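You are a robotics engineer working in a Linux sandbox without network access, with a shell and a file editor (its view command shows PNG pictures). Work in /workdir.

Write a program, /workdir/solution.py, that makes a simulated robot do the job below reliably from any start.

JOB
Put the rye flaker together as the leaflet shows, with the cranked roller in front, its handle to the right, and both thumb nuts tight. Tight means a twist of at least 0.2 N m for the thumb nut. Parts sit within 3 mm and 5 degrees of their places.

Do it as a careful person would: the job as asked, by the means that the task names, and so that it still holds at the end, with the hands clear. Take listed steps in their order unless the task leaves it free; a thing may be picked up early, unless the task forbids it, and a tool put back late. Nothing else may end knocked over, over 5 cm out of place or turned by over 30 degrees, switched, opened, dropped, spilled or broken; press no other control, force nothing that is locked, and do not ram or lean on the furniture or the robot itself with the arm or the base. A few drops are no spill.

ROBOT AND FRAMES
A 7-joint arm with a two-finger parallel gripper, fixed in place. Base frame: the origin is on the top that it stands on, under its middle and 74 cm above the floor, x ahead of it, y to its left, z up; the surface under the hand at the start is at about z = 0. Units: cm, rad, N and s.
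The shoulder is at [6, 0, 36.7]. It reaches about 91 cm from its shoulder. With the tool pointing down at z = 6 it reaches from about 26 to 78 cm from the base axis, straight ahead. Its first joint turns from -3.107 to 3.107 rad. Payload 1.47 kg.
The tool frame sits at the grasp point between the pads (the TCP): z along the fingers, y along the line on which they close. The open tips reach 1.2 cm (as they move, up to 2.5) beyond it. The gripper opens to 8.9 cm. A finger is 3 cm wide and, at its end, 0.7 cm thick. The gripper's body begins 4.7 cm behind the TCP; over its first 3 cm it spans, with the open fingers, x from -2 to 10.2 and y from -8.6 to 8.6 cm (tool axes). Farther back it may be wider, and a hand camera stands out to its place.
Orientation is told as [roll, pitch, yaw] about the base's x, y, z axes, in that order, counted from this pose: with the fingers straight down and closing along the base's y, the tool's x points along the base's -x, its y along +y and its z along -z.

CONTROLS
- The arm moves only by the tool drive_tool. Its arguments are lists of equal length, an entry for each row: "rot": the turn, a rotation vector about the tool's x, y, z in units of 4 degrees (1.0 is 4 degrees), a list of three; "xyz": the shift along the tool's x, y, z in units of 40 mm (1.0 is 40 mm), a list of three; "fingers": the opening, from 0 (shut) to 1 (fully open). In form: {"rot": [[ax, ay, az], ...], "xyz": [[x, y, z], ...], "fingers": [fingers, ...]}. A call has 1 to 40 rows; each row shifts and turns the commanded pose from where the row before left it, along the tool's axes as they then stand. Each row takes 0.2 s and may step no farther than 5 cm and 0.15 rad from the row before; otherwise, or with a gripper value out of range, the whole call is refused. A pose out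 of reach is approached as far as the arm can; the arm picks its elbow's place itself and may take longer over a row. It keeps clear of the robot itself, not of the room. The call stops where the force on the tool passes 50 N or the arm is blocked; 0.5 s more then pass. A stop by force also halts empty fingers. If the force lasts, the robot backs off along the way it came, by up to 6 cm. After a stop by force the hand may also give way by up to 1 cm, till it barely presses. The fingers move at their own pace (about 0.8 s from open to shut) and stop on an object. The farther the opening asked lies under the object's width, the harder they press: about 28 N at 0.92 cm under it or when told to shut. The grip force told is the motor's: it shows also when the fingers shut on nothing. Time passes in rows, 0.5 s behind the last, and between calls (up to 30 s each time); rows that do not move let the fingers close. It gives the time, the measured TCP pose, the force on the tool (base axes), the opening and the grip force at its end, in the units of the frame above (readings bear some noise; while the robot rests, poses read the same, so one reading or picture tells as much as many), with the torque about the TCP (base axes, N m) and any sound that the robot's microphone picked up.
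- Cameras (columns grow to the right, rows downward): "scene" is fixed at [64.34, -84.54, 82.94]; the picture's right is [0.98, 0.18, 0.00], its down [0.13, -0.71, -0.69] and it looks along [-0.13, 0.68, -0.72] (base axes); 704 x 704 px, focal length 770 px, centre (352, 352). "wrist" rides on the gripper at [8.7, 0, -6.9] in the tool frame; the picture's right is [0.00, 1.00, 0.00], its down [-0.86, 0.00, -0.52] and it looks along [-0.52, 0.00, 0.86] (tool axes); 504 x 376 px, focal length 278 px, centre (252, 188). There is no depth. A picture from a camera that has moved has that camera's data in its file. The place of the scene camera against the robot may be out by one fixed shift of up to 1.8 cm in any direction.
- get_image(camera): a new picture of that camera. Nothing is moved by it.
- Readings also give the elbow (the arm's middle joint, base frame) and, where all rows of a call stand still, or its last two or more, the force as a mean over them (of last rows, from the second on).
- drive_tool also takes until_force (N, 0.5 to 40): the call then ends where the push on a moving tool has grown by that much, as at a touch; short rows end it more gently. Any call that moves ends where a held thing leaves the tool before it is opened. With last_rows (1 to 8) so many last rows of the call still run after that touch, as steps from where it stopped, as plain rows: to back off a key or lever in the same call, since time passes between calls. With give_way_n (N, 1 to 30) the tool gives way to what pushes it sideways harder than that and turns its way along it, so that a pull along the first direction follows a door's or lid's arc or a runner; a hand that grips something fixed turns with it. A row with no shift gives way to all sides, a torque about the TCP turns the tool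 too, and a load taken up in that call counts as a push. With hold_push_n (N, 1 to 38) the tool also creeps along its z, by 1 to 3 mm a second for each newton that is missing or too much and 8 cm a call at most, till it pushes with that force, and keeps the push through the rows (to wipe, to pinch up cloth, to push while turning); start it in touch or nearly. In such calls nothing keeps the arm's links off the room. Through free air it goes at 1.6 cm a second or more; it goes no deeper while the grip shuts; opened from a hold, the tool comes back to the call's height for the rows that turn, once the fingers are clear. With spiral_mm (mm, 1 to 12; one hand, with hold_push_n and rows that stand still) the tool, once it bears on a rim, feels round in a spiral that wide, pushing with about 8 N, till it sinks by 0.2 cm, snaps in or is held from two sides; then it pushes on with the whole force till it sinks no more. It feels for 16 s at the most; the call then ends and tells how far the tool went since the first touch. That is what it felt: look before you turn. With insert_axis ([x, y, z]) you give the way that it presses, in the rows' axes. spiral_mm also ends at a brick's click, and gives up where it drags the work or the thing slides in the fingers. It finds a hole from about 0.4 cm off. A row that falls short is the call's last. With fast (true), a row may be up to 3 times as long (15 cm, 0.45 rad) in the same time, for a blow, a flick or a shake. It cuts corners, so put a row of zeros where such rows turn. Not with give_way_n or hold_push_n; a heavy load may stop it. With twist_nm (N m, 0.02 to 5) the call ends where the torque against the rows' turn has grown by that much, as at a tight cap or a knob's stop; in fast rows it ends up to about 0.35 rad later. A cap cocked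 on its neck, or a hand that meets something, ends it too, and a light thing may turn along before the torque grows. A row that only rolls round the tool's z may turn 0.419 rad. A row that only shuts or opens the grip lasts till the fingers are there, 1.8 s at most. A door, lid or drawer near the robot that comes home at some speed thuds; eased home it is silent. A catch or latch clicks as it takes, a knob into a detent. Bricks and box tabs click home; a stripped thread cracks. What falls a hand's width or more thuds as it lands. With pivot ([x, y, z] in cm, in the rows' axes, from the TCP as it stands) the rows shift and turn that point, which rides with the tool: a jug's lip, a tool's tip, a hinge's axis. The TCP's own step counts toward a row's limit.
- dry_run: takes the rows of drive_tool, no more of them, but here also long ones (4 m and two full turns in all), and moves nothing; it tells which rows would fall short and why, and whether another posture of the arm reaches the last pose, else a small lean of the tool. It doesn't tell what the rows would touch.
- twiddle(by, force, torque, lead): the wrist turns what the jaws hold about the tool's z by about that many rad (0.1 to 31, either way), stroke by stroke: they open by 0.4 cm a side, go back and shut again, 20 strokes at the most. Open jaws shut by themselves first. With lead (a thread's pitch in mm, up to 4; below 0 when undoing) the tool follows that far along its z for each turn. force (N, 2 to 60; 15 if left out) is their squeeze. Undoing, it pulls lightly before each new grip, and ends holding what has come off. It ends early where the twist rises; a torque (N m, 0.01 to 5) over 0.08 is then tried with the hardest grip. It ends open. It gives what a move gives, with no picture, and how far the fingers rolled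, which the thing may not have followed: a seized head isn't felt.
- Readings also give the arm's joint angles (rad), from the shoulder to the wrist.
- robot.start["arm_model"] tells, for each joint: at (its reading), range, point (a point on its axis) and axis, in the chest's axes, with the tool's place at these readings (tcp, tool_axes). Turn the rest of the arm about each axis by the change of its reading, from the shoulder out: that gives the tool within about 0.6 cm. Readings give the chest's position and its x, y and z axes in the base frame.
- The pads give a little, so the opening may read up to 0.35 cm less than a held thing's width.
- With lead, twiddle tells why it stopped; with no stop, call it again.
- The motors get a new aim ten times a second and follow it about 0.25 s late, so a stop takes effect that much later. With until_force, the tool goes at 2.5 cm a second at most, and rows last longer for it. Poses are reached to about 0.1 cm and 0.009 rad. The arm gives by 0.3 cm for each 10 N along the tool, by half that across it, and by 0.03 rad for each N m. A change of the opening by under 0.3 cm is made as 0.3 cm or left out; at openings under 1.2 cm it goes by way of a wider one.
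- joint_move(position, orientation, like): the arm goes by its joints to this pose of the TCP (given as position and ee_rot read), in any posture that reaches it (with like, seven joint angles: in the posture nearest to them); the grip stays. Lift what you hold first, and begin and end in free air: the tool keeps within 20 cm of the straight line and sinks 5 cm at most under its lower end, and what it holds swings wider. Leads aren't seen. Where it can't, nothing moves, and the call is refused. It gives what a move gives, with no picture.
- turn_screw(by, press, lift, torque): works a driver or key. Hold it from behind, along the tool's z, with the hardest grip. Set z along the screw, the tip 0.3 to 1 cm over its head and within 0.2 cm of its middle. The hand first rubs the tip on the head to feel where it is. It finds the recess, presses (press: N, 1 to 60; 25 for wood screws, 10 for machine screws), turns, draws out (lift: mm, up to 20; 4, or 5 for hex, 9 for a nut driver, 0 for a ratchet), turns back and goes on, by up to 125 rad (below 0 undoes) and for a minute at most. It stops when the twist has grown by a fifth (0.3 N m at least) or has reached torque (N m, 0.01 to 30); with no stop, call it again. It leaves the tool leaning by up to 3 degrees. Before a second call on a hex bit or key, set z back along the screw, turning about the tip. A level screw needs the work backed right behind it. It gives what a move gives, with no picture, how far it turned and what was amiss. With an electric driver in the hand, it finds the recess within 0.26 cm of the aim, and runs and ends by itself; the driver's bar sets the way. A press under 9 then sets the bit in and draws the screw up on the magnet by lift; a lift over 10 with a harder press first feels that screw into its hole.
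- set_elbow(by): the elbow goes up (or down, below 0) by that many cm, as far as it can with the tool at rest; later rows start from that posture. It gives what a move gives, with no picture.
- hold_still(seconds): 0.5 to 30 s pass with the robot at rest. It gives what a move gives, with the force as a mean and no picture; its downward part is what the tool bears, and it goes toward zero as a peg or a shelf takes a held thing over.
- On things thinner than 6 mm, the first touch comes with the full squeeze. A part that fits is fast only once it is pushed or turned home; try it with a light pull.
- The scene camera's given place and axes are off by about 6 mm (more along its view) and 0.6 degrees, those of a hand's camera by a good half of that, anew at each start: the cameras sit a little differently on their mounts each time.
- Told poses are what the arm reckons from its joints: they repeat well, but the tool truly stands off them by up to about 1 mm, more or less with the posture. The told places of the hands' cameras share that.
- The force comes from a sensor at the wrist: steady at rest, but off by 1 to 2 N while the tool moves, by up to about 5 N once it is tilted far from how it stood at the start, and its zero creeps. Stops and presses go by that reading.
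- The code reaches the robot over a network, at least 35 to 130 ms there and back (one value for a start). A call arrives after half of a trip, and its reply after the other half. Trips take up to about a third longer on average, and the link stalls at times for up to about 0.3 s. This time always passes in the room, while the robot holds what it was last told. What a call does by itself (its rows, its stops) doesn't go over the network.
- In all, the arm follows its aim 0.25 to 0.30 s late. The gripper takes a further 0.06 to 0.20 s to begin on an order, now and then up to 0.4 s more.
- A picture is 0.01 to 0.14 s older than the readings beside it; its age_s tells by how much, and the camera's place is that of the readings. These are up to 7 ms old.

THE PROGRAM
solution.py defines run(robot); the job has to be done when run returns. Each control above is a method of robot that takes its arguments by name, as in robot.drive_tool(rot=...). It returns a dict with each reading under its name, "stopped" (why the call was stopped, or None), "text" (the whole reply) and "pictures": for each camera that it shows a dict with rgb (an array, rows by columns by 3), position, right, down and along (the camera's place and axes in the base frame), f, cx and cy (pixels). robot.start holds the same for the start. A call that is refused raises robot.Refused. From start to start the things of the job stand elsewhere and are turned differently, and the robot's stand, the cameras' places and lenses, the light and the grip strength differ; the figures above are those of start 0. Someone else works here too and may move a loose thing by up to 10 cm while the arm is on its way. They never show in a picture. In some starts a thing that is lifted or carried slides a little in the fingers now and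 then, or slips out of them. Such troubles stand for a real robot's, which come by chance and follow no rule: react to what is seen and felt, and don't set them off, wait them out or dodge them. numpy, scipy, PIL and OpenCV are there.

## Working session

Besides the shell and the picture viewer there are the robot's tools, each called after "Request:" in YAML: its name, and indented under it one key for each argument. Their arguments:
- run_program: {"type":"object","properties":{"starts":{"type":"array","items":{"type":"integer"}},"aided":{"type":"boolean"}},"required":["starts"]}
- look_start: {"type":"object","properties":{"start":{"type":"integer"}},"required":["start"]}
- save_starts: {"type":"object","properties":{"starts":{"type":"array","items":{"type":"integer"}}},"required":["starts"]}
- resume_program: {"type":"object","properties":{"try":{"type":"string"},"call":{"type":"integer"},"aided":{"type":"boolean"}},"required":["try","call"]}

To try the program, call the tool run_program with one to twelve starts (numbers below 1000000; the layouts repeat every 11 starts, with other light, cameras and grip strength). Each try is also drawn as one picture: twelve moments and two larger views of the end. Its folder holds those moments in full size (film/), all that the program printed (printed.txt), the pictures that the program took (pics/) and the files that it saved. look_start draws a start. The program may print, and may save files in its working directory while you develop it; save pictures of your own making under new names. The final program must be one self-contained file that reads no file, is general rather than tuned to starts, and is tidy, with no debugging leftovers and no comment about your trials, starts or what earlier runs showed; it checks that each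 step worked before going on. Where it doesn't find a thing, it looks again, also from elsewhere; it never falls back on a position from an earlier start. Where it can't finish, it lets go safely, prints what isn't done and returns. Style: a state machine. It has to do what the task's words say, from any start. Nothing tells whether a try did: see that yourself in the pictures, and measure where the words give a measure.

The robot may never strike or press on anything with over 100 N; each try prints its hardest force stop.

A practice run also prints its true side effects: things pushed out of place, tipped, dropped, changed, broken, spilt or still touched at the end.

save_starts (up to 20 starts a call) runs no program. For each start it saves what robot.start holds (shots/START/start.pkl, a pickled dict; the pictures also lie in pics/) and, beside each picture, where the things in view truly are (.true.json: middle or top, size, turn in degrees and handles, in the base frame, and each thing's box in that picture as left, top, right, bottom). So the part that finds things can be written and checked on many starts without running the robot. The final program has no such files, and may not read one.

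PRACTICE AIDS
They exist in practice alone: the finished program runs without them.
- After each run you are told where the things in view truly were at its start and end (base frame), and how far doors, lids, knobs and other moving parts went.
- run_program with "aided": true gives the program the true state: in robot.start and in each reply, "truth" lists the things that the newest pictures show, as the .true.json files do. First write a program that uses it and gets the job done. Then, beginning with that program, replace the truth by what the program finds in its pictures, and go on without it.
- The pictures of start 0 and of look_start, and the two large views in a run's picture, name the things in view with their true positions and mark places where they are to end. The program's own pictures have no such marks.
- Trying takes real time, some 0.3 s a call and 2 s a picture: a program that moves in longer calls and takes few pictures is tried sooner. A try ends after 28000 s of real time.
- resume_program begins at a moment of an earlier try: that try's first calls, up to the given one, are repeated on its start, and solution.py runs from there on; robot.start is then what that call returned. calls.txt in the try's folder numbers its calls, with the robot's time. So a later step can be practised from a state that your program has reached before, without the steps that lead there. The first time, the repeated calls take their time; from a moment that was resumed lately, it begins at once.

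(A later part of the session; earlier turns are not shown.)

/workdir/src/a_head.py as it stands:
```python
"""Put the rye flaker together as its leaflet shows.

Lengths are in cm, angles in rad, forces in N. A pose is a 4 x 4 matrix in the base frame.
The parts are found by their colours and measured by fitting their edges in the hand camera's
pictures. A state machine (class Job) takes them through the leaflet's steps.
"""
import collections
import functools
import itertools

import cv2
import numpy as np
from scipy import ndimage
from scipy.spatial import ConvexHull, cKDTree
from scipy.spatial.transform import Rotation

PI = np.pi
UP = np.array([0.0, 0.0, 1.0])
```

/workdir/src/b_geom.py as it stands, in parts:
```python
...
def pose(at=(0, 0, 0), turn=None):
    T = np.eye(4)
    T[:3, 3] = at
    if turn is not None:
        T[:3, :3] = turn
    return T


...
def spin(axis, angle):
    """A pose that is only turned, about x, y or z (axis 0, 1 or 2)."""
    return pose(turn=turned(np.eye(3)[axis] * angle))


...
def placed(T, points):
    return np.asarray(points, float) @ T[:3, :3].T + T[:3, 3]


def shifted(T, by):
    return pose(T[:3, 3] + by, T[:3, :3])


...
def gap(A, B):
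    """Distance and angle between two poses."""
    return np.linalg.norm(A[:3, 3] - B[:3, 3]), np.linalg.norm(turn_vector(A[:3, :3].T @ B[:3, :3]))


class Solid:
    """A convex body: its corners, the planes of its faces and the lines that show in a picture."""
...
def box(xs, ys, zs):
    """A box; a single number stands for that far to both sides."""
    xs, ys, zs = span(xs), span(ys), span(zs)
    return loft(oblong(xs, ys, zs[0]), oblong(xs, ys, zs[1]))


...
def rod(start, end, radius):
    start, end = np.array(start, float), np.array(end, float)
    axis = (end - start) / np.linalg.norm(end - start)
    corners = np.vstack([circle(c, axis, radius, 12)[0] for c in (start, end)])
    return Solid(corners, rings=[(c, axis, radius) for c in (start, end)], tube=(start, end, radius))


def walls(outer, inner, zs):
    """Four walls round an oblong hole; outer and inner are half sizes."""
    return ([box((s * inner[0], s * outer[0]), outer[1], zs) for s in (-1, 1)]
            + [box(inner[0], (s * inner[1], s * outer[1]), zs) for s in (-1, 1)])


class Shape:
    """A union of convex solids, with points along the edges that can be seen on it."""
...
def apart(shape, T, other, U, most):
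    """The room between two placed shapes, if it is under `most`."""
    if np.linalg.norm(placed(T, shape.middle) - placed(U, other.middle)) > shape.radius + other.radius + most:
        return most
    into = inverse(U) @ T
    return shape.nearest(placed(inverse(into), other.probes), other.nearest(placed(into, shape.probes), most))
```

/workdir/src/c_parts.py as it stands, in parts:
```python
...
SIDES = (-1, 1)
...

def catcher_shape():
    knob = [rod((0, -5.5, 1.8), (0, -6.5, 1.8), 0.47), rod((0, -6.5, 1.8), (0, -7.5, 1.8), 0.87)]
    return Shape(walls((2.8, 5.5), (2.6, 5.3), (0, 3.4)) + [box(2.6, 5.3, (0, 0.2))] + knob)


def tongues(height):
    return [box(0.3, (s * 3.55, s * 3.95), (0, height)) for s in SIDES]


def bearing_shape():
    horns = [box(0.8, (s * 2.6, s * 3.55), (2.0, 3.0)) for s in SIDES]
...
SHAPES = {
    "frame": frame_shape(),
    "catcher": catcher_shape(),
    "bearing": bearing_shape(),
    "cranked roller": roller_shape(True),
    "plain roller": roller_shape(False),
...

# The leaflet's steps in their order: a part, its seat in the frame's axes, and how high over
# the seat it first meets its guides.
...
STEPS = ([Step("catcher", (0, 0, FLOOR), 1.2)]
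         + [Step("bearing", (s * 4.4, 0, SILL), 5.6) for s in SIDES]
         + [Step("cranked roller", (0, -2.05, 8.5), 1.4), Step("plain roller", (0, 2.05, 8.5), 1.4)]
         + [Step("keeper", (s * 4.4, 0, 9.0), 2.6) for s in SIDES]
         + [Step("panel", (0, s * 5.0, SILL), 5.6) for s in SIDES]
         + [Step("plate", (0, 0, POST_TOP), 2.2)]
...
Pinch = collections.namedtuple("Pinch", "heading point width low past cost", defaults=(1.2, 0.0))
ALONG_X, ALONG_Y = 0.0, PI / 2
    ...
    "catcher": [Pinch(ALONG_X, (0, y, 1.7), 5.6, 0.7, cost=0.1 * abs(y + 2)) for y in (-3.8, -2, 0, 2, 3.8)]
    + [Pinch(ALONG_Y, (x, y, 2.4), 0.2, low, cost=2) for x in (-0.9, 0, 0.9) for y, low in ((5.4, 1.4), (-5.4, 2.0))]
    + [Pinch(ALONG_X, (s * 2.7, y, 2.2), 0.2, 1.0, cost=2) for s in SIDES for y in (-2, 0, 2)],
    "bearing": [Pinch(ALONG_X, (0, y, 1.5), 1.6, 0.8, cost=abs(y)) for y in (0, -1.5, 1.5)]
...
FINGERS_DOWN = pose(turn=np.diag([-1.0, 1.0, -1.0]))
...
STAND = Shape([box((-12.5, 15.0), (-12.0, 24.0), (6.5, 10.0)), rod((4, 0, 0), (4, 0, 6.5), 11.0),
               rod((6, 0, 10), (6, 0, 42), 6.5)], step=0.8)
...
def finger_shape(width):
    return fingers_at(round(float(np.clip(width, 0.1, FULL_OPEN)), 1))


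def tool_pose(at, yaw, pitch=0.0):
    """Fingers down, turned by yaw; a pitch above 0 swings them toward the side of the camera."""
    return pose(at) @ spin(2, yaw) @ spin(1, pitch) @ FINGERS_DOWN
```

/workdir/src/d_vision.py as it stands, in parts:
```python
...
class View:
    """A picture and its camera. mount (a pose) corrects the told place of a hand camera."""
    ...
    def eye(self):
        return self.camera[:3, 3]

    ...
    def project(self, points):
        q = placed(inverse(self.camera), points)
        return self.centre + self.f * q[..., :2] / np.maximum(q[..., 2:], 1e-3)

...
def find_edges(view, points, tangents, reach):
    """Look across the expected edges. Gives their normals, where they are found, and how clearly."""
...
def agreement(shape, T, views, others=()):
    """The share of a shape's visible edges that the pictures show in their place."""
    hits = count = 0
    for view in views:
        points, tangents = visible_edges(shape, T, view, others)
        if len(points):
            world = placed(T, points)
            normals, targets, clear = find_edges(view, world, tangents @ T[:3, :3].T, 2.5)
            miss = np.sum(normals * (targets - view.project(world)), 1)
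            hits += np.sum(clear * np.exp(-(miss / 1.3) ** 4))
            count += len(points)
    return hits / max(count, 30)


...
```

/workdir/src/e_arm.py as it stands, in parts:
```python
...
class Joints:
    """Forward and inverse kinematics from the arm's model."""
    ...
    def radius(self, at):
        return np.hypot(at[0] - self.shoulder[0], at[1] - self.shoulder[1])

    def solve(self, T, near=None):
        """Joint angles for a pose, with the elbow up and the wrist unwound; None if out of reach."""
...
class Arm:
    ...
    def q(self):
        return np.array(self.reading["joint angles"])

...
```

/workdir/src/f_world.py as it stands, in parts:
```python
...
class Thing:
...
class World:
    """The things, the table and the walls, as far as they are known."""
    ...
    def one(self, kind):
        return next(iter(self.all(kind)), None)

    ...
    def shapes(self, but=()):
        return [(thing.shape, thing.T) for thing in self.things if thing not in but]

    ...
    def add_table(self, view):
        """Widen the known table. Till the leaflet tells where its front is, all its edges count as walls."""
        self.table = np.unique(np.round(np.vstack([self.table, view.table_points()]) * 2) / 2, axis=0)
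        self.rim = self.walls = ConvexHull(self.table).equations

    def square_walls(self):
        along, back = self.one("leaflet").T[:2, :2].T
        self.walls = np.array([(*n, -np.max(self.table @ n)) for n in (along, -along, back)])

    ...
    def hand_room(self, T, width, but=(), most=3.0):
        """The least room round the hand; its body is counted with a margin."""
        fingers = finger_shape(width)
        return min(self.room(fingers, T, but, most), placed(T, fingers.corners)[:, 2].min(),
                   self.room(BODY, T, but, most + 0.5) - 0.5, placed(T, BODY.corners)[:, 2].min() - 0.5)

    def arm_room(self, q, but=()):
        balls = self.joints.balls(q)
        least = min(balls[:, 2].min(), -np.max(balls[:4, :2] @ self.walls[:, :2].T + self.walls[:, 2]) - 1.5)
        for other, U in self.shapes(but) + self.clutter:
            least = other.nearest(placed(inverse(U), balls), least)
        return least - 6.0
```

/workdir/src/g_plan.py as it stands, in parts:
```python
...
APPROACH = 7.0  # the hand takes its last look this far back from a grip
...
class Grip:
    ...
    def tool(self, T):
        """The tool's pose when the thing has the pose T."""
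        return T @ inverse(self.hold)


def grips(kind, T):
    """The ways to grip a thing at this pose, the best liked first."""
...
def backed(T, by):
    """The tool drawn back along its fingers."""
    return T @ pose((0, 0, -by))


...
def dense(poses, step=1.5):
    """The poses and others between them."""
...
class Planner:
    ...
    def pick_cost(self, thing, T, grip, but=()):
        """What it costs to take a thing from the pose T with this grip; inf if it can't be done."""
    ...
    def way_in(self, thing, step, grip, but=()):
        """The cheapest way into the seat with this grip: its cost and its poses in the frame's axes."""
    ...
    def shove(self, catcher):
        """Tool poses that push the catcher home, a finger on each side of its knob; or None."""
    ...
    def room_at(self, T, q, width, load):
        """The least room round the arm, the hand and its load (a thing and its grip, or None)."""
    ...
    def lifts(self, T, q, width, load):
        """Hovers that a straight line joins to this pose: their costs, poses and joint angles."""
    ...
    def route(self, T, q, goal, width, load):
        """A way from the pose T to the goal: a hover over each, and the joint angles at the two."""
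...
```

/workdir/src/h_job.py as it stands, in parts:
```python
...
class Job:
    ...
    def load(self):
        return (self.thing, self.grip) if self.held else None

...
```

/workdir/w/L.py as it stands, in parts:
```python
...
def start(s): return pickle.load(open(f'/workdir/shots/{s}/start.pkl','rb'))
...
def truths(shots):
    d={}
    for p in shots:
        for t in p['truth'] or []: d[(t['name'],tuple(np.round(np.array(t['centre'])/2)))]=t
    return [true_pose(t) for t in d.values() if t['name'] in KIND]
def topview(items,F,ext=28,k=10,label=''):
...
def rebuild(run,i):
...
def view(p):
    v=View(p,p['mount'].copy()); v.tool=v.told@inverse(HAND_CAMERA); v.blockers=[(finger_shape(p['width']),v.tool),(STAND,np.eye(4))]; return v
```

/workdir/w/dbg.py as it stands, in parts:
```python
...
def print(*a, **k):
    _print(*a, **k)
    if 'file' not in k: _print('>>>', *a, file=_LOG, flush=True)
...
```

```bash
cd /workdir && python3 - <<'E'
import re
p='src/c_parts.py'; s=open(p).read()
a=s.index('def catcher_shape'); b=s.index('def tongues')
s=s[:a]+'''def catcher_shape():
    """Its edges are rounded: only its foot, its knob and the outline of its rim show sharply."""
    sides = [((s * 2.69, -4.9), (s * 2.69, 4.9)) for s in SIDES] + [((-2.2, s * 5.39), (2.2, s * 5.39)) for s in SIDES]
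    soft = [rod((*a, 3.29), (*b, 3.29), 0.11) for a, b in sides] + walls((2.78, 5.48), (2.6, 5.3), (0.3, 3.29))
    foot = Solid(box(2.69, 5.39, (0, 0.3)).corners, [np.array([(*a, 0), (*b, 0)]) for a, b in sides])
    knob = [rod((0, -5.5, 1.8), (0, -6.5, 1.8), 0.47), rod((0, -6.5, 1.8), (0, -7.45, 1.8), 0.87)]
    return Shape([Solid(solid.corners, tube=solid.tube) for solid in soft] + [foot] + knob)


'''+s[b:]
open(p,'w').write(s)
p='src/d_vision.py'; s=open(p).read()
s=s.replace('''            normals, targets, clear = find_edges(view, world, tangents @ T[:3, :3].T, 2.5)
            miss = np.sum(normals * (targets - view.project(world)), 1)
            hits += np.sum(clear * np.exp(-(miss / 1.3) ** 4))''','''            allowed = max(1.3, 0.07 * view.f / np.linalg.norm(world - view.eye, axis=1).mean())
            normals, targets, clear = find_edges(view, world, tangents @ T[:3, :3].T, 2 * allowed)
            miss = np.sum(normals * (targets - view.project(world)), 1)
            hits += np.sum(clear * np.exp(-(miss / allowed) ** 4))''')
open(p,'w').write(s)
E
cat > w/t23.py <<'E'
exec(open('/workdir/w/L.py').read())
sh,J,W,P=rebuild('016_start10',32); p=sh[32]; v=view(p)
t=W.one('cranked roller'); tool=v.tool
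g=min(grips(t.kind,t.T),key=lambda g:sum(gap(g.tool(t.T),tool))); t.carrier=None
T=shifted(tool,4*UP); q=J.solve(T); print(q, J.radius(T[:3,3]), g.pitch, P.room_at(T,q,3,(t,g)))
for c,U,qq in P.lifts(T,q,3.0,(t,g)): print(round(c,1),U[:3,3],qq)
c,path=P.way_in(t,STEPS[3],g); goal=g.tool(W.one('frame').T@path[0]); qg=J.solve(goal); print('goal',goal[:3,3],qg)
for c,U,qq in P.lifts(goal,qg,3.0,(t,g)): print(round(c,1),U[:3,3],qq)
print(P.route(T,q,goal,3.0,(t,g)))
F=W.one('frame').T
im=topview(W.shapes()+[(STAND,np.eye(4))],pose((35,0,0)),ext=35,k=9)
sh,J,W,P=rebuild('016_start5',21); F=W.one('frame').T; c=W.one('catcher'); c.T=F@pose((0,-7.7,1.3)); c.carrier=W.one('frame'); print(P.shove(c))
im2=topview(W.shapes(),F,ext=35,k=9)
sh=load('007_start8/'); tr=truths(sh); im3=topview([(SHAPES[k],T) for k,T in tr]+[(STAND,np.eye(4))],pose((50,-20,0)),ext=45,k=7)
print(dict(tr)['catcher'])
cv2.imwrite('w/a.png',np.hstack([im,im2,im3]))
E
python3 w/t23.py
```

```text
[-0.5  -0.42 -0.07  3.01  0.24  0.85  0.45] 18.25161701237163 -0.3490658503988659 -0.20578404305166487
goal [45.79  5.18 20.52] [0.02 0.17 0.02 2.18 0.19 1.1  0.42]
4.0 [45.79  5.18 24.52] [0.02 0.11 0.01 2.13 0.19 1.21 0.44]
6.0 [45.79  5.18 26.52] [0.03 0.08 0.01 2.11 0.18 1.26 0.45]
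8.0 [45.79  5.18 28.52] [0.03 0.05 0.01 2.08 0.18 1.32 0.46]
10.0 [45.79  5.18 30.52] [0.03 0.03 0.   2.04 0.18 1.37 0.46]
12.0 [45.79  5.18 32.52] [0.03 0.02 0.   2.   0.17 1.43 0.47]
14.0 [45.79  5.18 34.52] [0.03 0.   0.   1.96 0.17 1.48 0.48]
16.0 [45.79  5.18 36.52] [ 0.03 -0.01 -0.    1.91  0.17  1.54  0.49]
18.0 [45.79  5.18 38.52] [ 0.02 -0.01 -0.    1.86  0.17  1.59  0.5 ]
21.0 [45.79  5.18 41.52] [ 0.02 -0.01 -0.    1.78  0.17  1.68  0.51]
24.0 [45.79  5.18 44.52] [ 0.02 -0.01 -0.    1.69  0.17  1.76  0.52]
27.0 [45.79  5.18 47.52] [0.02 0.01 0.   1.58 0.18 1.85 0.54]
30.0 [45.79  5.18 50.52] [0.01 0.04 0.   1.46 0.18 1.94 0.55]
None
None
[[ -0.95  -0.33   0.    74.67]
 [  0.33  -0.95   0.   -46.45]
 [  0.     0.     1.     0.  ]
 [  0.     0.     0.     1.  ]]
```

View /workdir/w/a.png

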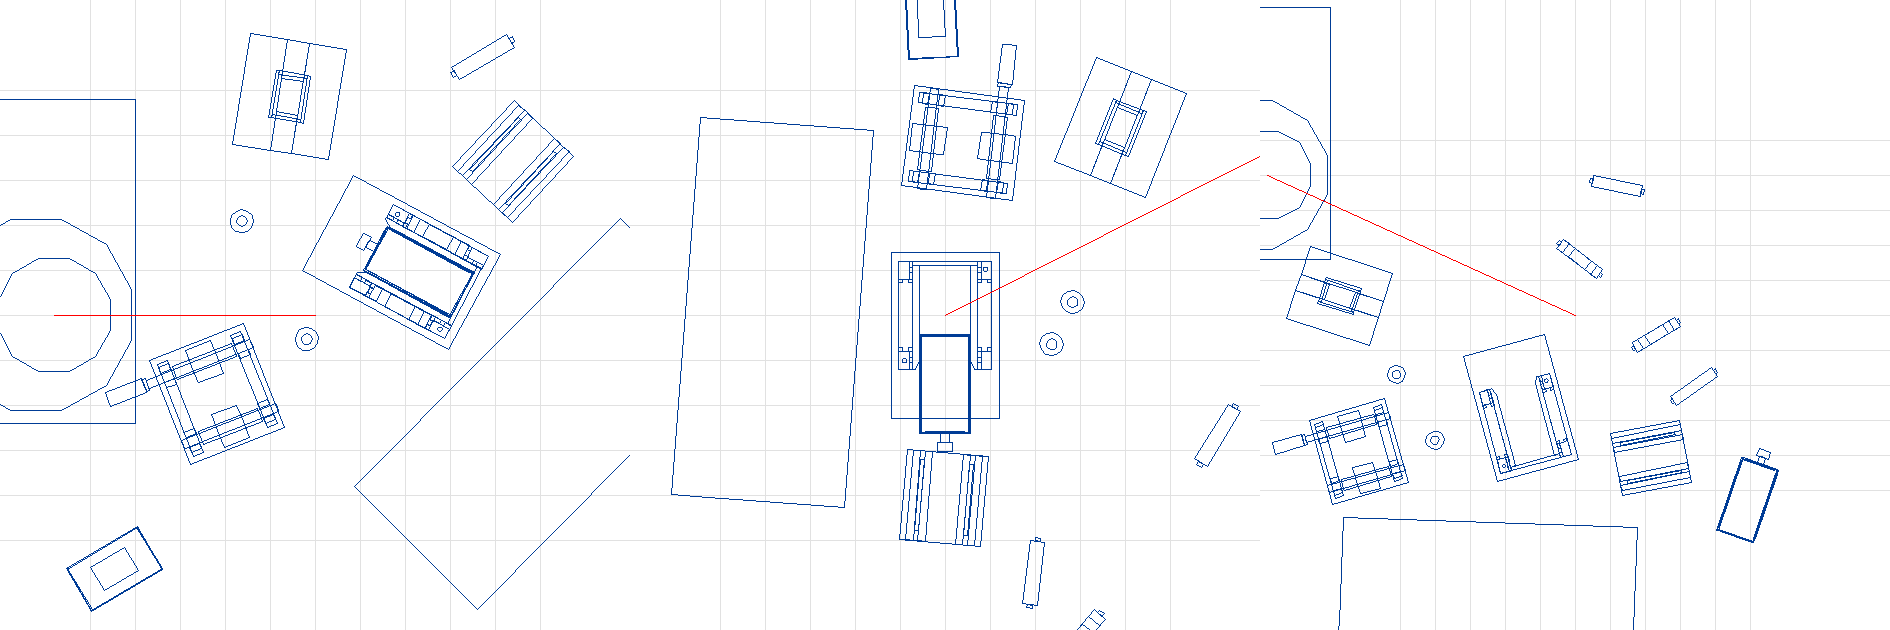

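```bash
cd /workdir && cat > w/t24.py <<'E'
exec(open('/workdir/w/L.py').read())
s=8
sh=load('007_start%d/'%s); tr=truths(sh); J=Joints(start(s)); W=World(J); P=Planner(W)
for p in sh:
    if p['tag']!='scene0': W.add_table(View(p))
W.things=[Thing(k,T) for k,T in tr]; W.square_walls(); F=W.one('frame'); print(W.walls)
t=W.one('catcher')
PITCHES=np.radians([30,38,45,52,60])
for g in grips('catcher',t.T):
    tool=g.tool(t.T); tools=[backed(tool,APPROACH),tool,shifted(tool,4*UP)]
    qs=[J.solve(U) for U in tools]
    if any(q is not None for q in qs[1:]):
        print(g.pinch.point,round(np.degrees(g.pitch)),[None if q is None else (round(q[3],2),round(W.arm_room(q,[t]),1)) for q in qs],'self %.2f %.2f'%(apart(finger_shape(g.width+.6),tool,t.shape,t.T,1.),min(apart(finger_shape(g.opening),U,t.shape,t.T,1.) for U in dense(tools[:2],1))),'room %.2f'%min(W.hand_room(U,g.opening,[t]) for U in dense(tools[:2],2)),P.pick_cost(t,t.T,g))
E
python3 w/t24.py | sed 's/np.float64//g'
```

```text
[[  -1.      0.03  -27.99]
 [   1.     -0.03 -105.08]
 [  -0.03   -1.    -70.78]]
(0, -5.4, 2.4) 30 [((1.22), (8.9)), None, ((0.86), (7.4))] self -0.05 -0.34 room 1.96 inf
(0.9, -5.4, 2.4) 30 [((1.29), (8.9)), ((0.87), (5.0)), ((0.96), (6.9))] self 0.09 0.08 room 1.96 inf
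(-0.9, -5.4, 2.4) 38 [((1.35), (5.8)), ((0.86), (2.6)), ((0.98), (6.0))] self -0.05 -0.37 room 1.74 inf
(0, -5.4, 2.4) 38 [((1.4), (5.8)), ((0.96), (2.8)), ((1.06), (5.2))] self -0.05 -0.37 room 1.65 inf
(0.9, 5.4, 2.4) 38 [((1.21), (5.9)), None, ((0.76), (4.9))] self -0.10 -0.05 room 1.36 inf
(0.9, -5.4, 2.4) 38 [((1.46), (5.8)), ((1.05), (3.0)), ((1.14), (4.3))] self 0.11 0.10 room 1.38 inf
(-0.9, -5.4, 2.4) 45 [((1.45), (2.5)), ((0.97), (0.7)), ((1.08), (3.9))] self -0.05 -0.27 room 1.37 inf
(0, 5.4, 2.4) 45 [((1.27), (3.0)), None, ((0.81), (3.7))] self 0.23 0.24 room 1.31 inf
(0, -5.4, 2.4) 45 [((1.5), (2.4)), ((1.06), (0.6)), ((1.16), (3.5))] self -0.17 -0.38 room 1.22 inf
(0.9, 5.4, 2.4) 45 [((1.33), (2.9)), ((0.76), (0.3)), ((0.91), (3.4))] self -0.10 -0.00 room 1.09 inf
(0.9, -5.4, 2.4) 45 [((1.55), (2.4)), ((1.13), (0.7)), ((1.23), (2.6))] self 0.05 0.04 room 0.54 inf
(-0.9, 5.4, 2.4) 52 [((1.29), (1.7)), None, ((0.79), (1.9))] self 0.11 0.21 room 0.93 inf
(-0.9, -5.4, 2.4) 52 [((1.49), (-1.4)), ((1.02), (-0.7)), ((1.14), (1.6))] self -0.05 -0.16 room 0.66 inf
(0, 5.4, 2.4) 52 [((1.34), (1.5)), None, ((0.9), (2.3))] self 0.05 0.08 room 0.66 inf
(0, -5.4, 2.4) 52 [((1.53), (-1.4)), ((1.09), (-1.7)), ((1.2), (0.8))] self -0.27 -0.38 room -0.10 inf
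(0.9, 5.4, 2.4) 52 [((1.39), (1.1)), ((0.84), (-1.4)), ((0.99), (2.1))] self -0.10 -0.03 room 0.37 inf
(0.9, -5.4, 2.4) 52 [((1.58), (-1.5)), ((1.16), (-2.3)), ((1.27), (0.7))] self -0.05 -0.07 room -0.45 inf
(-0.9, 5.4, 2.4) 60 [((1.29), (-3.0)), None, ((0.84), (-0.0))] self 0.18 0.19 room -0.03 inf
(-0.9, -5.4, 2.4) 60 [((1.44), (-3.7)), ((0.95), (-3.4)), ((1.1), (-2.3))] self -0.05 -0.09 room -1.11 inf
(0, 5.4, 2.4) 60 [((1.34), (-3.3)), ((0.76), (-2.1)), ((0.95), (-0.7))] self -0.10 -0.05 room -0.25 inf
(0, -5.4, 2.4) 60 [((1.49), (-4.0)), ((1.01), (-4.1)), ((1.16), (-2.2))] self -0.15 -0.38 room -1.56 inf
(0.9, 5.4, 2.4) 60 [((1.38), (-2.5)), ((0.88), (-3.2)), ((1.03), (-1.1))] self -0.10 -0.04 room -0.46 inf
(0.9, -5.4, 2.4) 60 [((1.53), (-4.1)), ((1.06), (-4.1)), ((1.21), (-2.8))] self -0.10 -0.24 room -1.83 inf
```

```bash
cd /workdir && python3 - <<'E'
p='src/c_parts.py'; s=open(p).read()
s=s.replace('''    + [Pinch(ALONG_Y, (x, y, 2.4), 0.2, low, cost=2) for x in (-0.9, 0, 0.9) for y, low in ((5.4, 1.4), (-5.4, 2.0))]
''','''    + [Pinch(ALONG_Y, (x, y, 2.4), width, 1.2, past=0.9, cost=2)
       for x in (-0.5, 0, 0.5) for y, width in ((5.4, 0.2), (-6.4, 2.2))]
''')
open(p,'w').write(s)
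E
python3 w/t24.py | sed 's/np.float64//g' | grep -v " 60 \| 52 "
```

```text
[[  -1.      0.03  -27.99]
 [   1.     -0.03 -105.08]
 [  -0.03   -1.    -70.78]]
(-0.5, -6.4, 2.4) 30 [((1.21), (8.2)), None, ((0.83), (7.7))] self 0.28 0.38 room 1.32 inf
(0, -6.4, 2.4) 30 [((1.24), (8.2)), ((0.78), (4.1)), ((0.89), (7.2))] self 0.28 0.33 room 1.32 0.0
(0.5, -6.4, 2.4) 30 [((1.28), (8.2)), ((0.85), (4.2)), ((0.95), (6.8))] self -0.03 0.05 room 1.32 inf
(-0.5, -6.4, 2.4) 38 [((1.39), (5.0)), ((0.93), (2.0)), ((1.04), (5.5))] self 0.28 0.39 room 1.31 0.0
(0, -6.4, 2.4) 38 [((1.42), (5.0)), ((0.99), (2.1)), ((1.09), (5.0))] self 0.20 0.22 room 1.00 0.0
(0.5, -6.4, 2.4) 38 [((1.45), (5.0)), ((1.03), (2.2)), ((1.13), (4.5))] self -0.10 -0.02 room 0.86 inf
(-0.5, 5.4, 2.4) 45 [((1.25), (2.8)), None, ((0.76), (3.6))] self 0.25 0.28 room 1.17 inf
(-0.5, -6.4, 2.4) 45 [((1.49), (1.6)), ((1.03), (0.5)), ((1.14), (3.1))] self 0.28 0.35 room 0.61 inf
(0, 5.4, 2.4) 45 [((1.28), (2.8)), None, ((0.83), (3.6))] self -0.01 0.01 room 1.17 inf
(0, -6.4, 2.4) 45 [((1.51), (1.6)), ((1.08), (0.0)), ((1.18), (3.0))] self -0.01 -0.01 room 0.40 inf
(0.5, 5.4, 2.4) 45 [((1.31), (2.7)), None, ((0.89), (3.3))] self -0.10 -0.08 room 0.95 inf
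(0.5, -6.4, 2.4) 45 [((1.54), (1.6)), ((1.12), (-0.1)), ((1.22), (2.7))] self -0.10 -0.05 room 0.35 inf
```

```bash
cd /workdir && cp -r src w/src_before17 && python3 - <<'E'
def sub(p,a,b,n=1):
    s=open(p).read(); assert s.count(a)>=1,(p,a); open(p,'w').write(s.replace(a,b))
sub('src/a_head.py','import itertools\n','import heapq\nimport itertools\nimport re\n')
sub('src/a_head.py','ConvexHull, cKDTree','ConvexHull')
sub('src/c_parts.py','''# The leaflet's steps in their order''','''# The other ways in which a part may come to lie: turned about its x or y by so many degrees.
TIPPED = {"catcher": [(1, 90), (1, -90), (0, -90), (1, 180)], "bearing": [(1, 90), (1, 180)], "keeper": [(1, 90)],
          "cranked roller": [(0, 78.7), (0, -78.7)], "panel": [(0, 90)], "nut": [(1, 90), (1, 180)],
          "hopper": [(1, 104.4), (0, 115.6), (0, 180)]}


def lies(kind):
    """The poses in which a thing can rest on the table with its middle over the origin, upright first."""
    shape, found = SHAPES[kind], []
    for axis, angle in [(0, 0)] * (kind not in ("cranked roller", "panel")) + TIPPED.get(kind, []):
        turn = spin(axis, np.radians(angle))
        x, y, _ = placed(turn, shape.middle)
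        found.append(shifted(turn, (-x, -y, -placed(turn, shape.corners)[:, 2].min())))
    return found


# The leaflet's steps in their order''')
sub('src/c_parts.py','''def tool_pose(at, yaw, pitch=0.0):''','''def tool_pose(at, yaw, pitch=0.0, roll=0.0):''')
sub('src/c_parts.py','pose(at) @ spin(2, yaw) @ spin(1, pitch) @ FINGERS_DOWN','pose(at) @ spin(2, yaw) @ spin(0, roll) @ spin(1, pitch) @ FINGERS_DOWN')
E
cat > w/t25.py <<'E'
exec(open('/workdir/w/L.py').read())
S=SHAPES['hopper']
for k in ('hopper','cranked roller','catcher'):
  for L in lies(k):
    c=placed(L,SHAPES[k].corners); print(k,L[:3,3],np.unique(np.round(SHAPES[k].corners[c[:,2]<0.12],1),axis=0).tolist()[:8])
E
python3 w/t25.py
```

```text
hopper [0. 0. 0.] [[-1.5, -2.2, 0.0], [-1.5, 2.2, 0.0], [1.5, -2.2, 0.0], [1.5, 2.2, 0.0]]
hopper [-3.49  0.    4.47] [[2.7, -4.6, 7.2], [2.7, -4.5, 7.2], [2.7, 4.5, 7.2], [2.7, 4.6, 7.2], [2.8, -4.6, 7.2], [2.8, 4.6, 7.2]]
hopper [0.   3.25 7.23] [[-2.8, -4.6, 7.2], [-2.7, -4.6, 7.2], [-2.7, -4.5, 7.2], [2.7, -4.6, 7.2], [2.7, -4.5, 7.2], [2.8, -4.6, 7.2]]
hopper [0.  0.  7.2] [[-2.8, -4.6, 7.2], [-2.8, 4.6, 7.2], [-2.7, -4.6, 7.2], [-2.7, -4.5, 7.2], [-2.7, 4.5, 7.2], [-2.7, 4.6, 7.2], [2.7, -4.6, 7.2], [2.7, -4.5, 7.2]]
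cranked roller [-2.95 -2.32  2.  ] [[-1.5, -1.9, -0.5], [1.5, -1.9, -0.5], [6.8, -0.7, -6.6], [7.2, -0.8, -6.1], [7.2, -0.8, -5.6], [7.2, -0.7, -6.6], [11.5, -0.8, -6.1], [11.5, -0.8, -5.6]]
cranked roller [-2.95  2.32  2.  ] [[-1.5, 1.9, -0.5], [1.5, 1.9, -0.5], [6.8, 0.7, -6.6], [7.2, 0.7, -6.6], [7.2, 0.8, -6.1], [7.2, 0.8, -5.6], [11.5, 0.8, -6.1], [11.5, 0.8, -5.6]]
catcher [0.   0.98 0.  ] [[-2.7, -5.4, 0.0], [-2.7, 5.4, 0.0], [2.7, -5.4, 0.0], [2.7, 5.4, 0.0]]
catcher [-1.7   0.98  2.8 ] [[2.7, -5.4, 0.0], [2.7, -5.4, 0.3], [2.7, -4.9, 3.2], [2.7, -4.9, 3.4], [2.7, 4.9, 3.2], [2.7, 4.9, 3.4], [2.7, 5.4, 0.0], [2.7, 5.4, 0.3]]
catcher [1.7  0.98 2.8 ] [[-2.8, -5.5, 0.3], [-2.8, -5.5, 3.3], [-2.8, -4.9, 3.2], [-2.8, -4.9, 3.3], [-2.8, -4.9, 3.4], [-2.8, 4.9, 3.2], [-2.8, 4.9, 3.3], [-2.8, 4.9, 3.4]]
catcher [ 0.  -1.7  5.5] [[-2.8, 5.5, 0.3], [-2.8, 5.5, 3.3], [-2.7, 5.4, 0.0], [-2.7, 5.4, 0.3], [-2.6, 5.5, 0.3], [-2.6, 5.5, 3.3], [-2.2, 5.4, 3.2], [-2.2, 5.4, 3.4]]
catcher [-0.    0.98  3.4 ] [[-2.8, -5.5, 3.3], [-2.8, -4.9, 3.3], [-2.8, -4.9, 3.4], [-2.8, 4.9, 3.3], [-2.8, 4.9, 3.4], [-2.8, 5.5, 3.3], [-2.7, -4.9, 3.4], [-2.7, 4.9, 3.4]]
```

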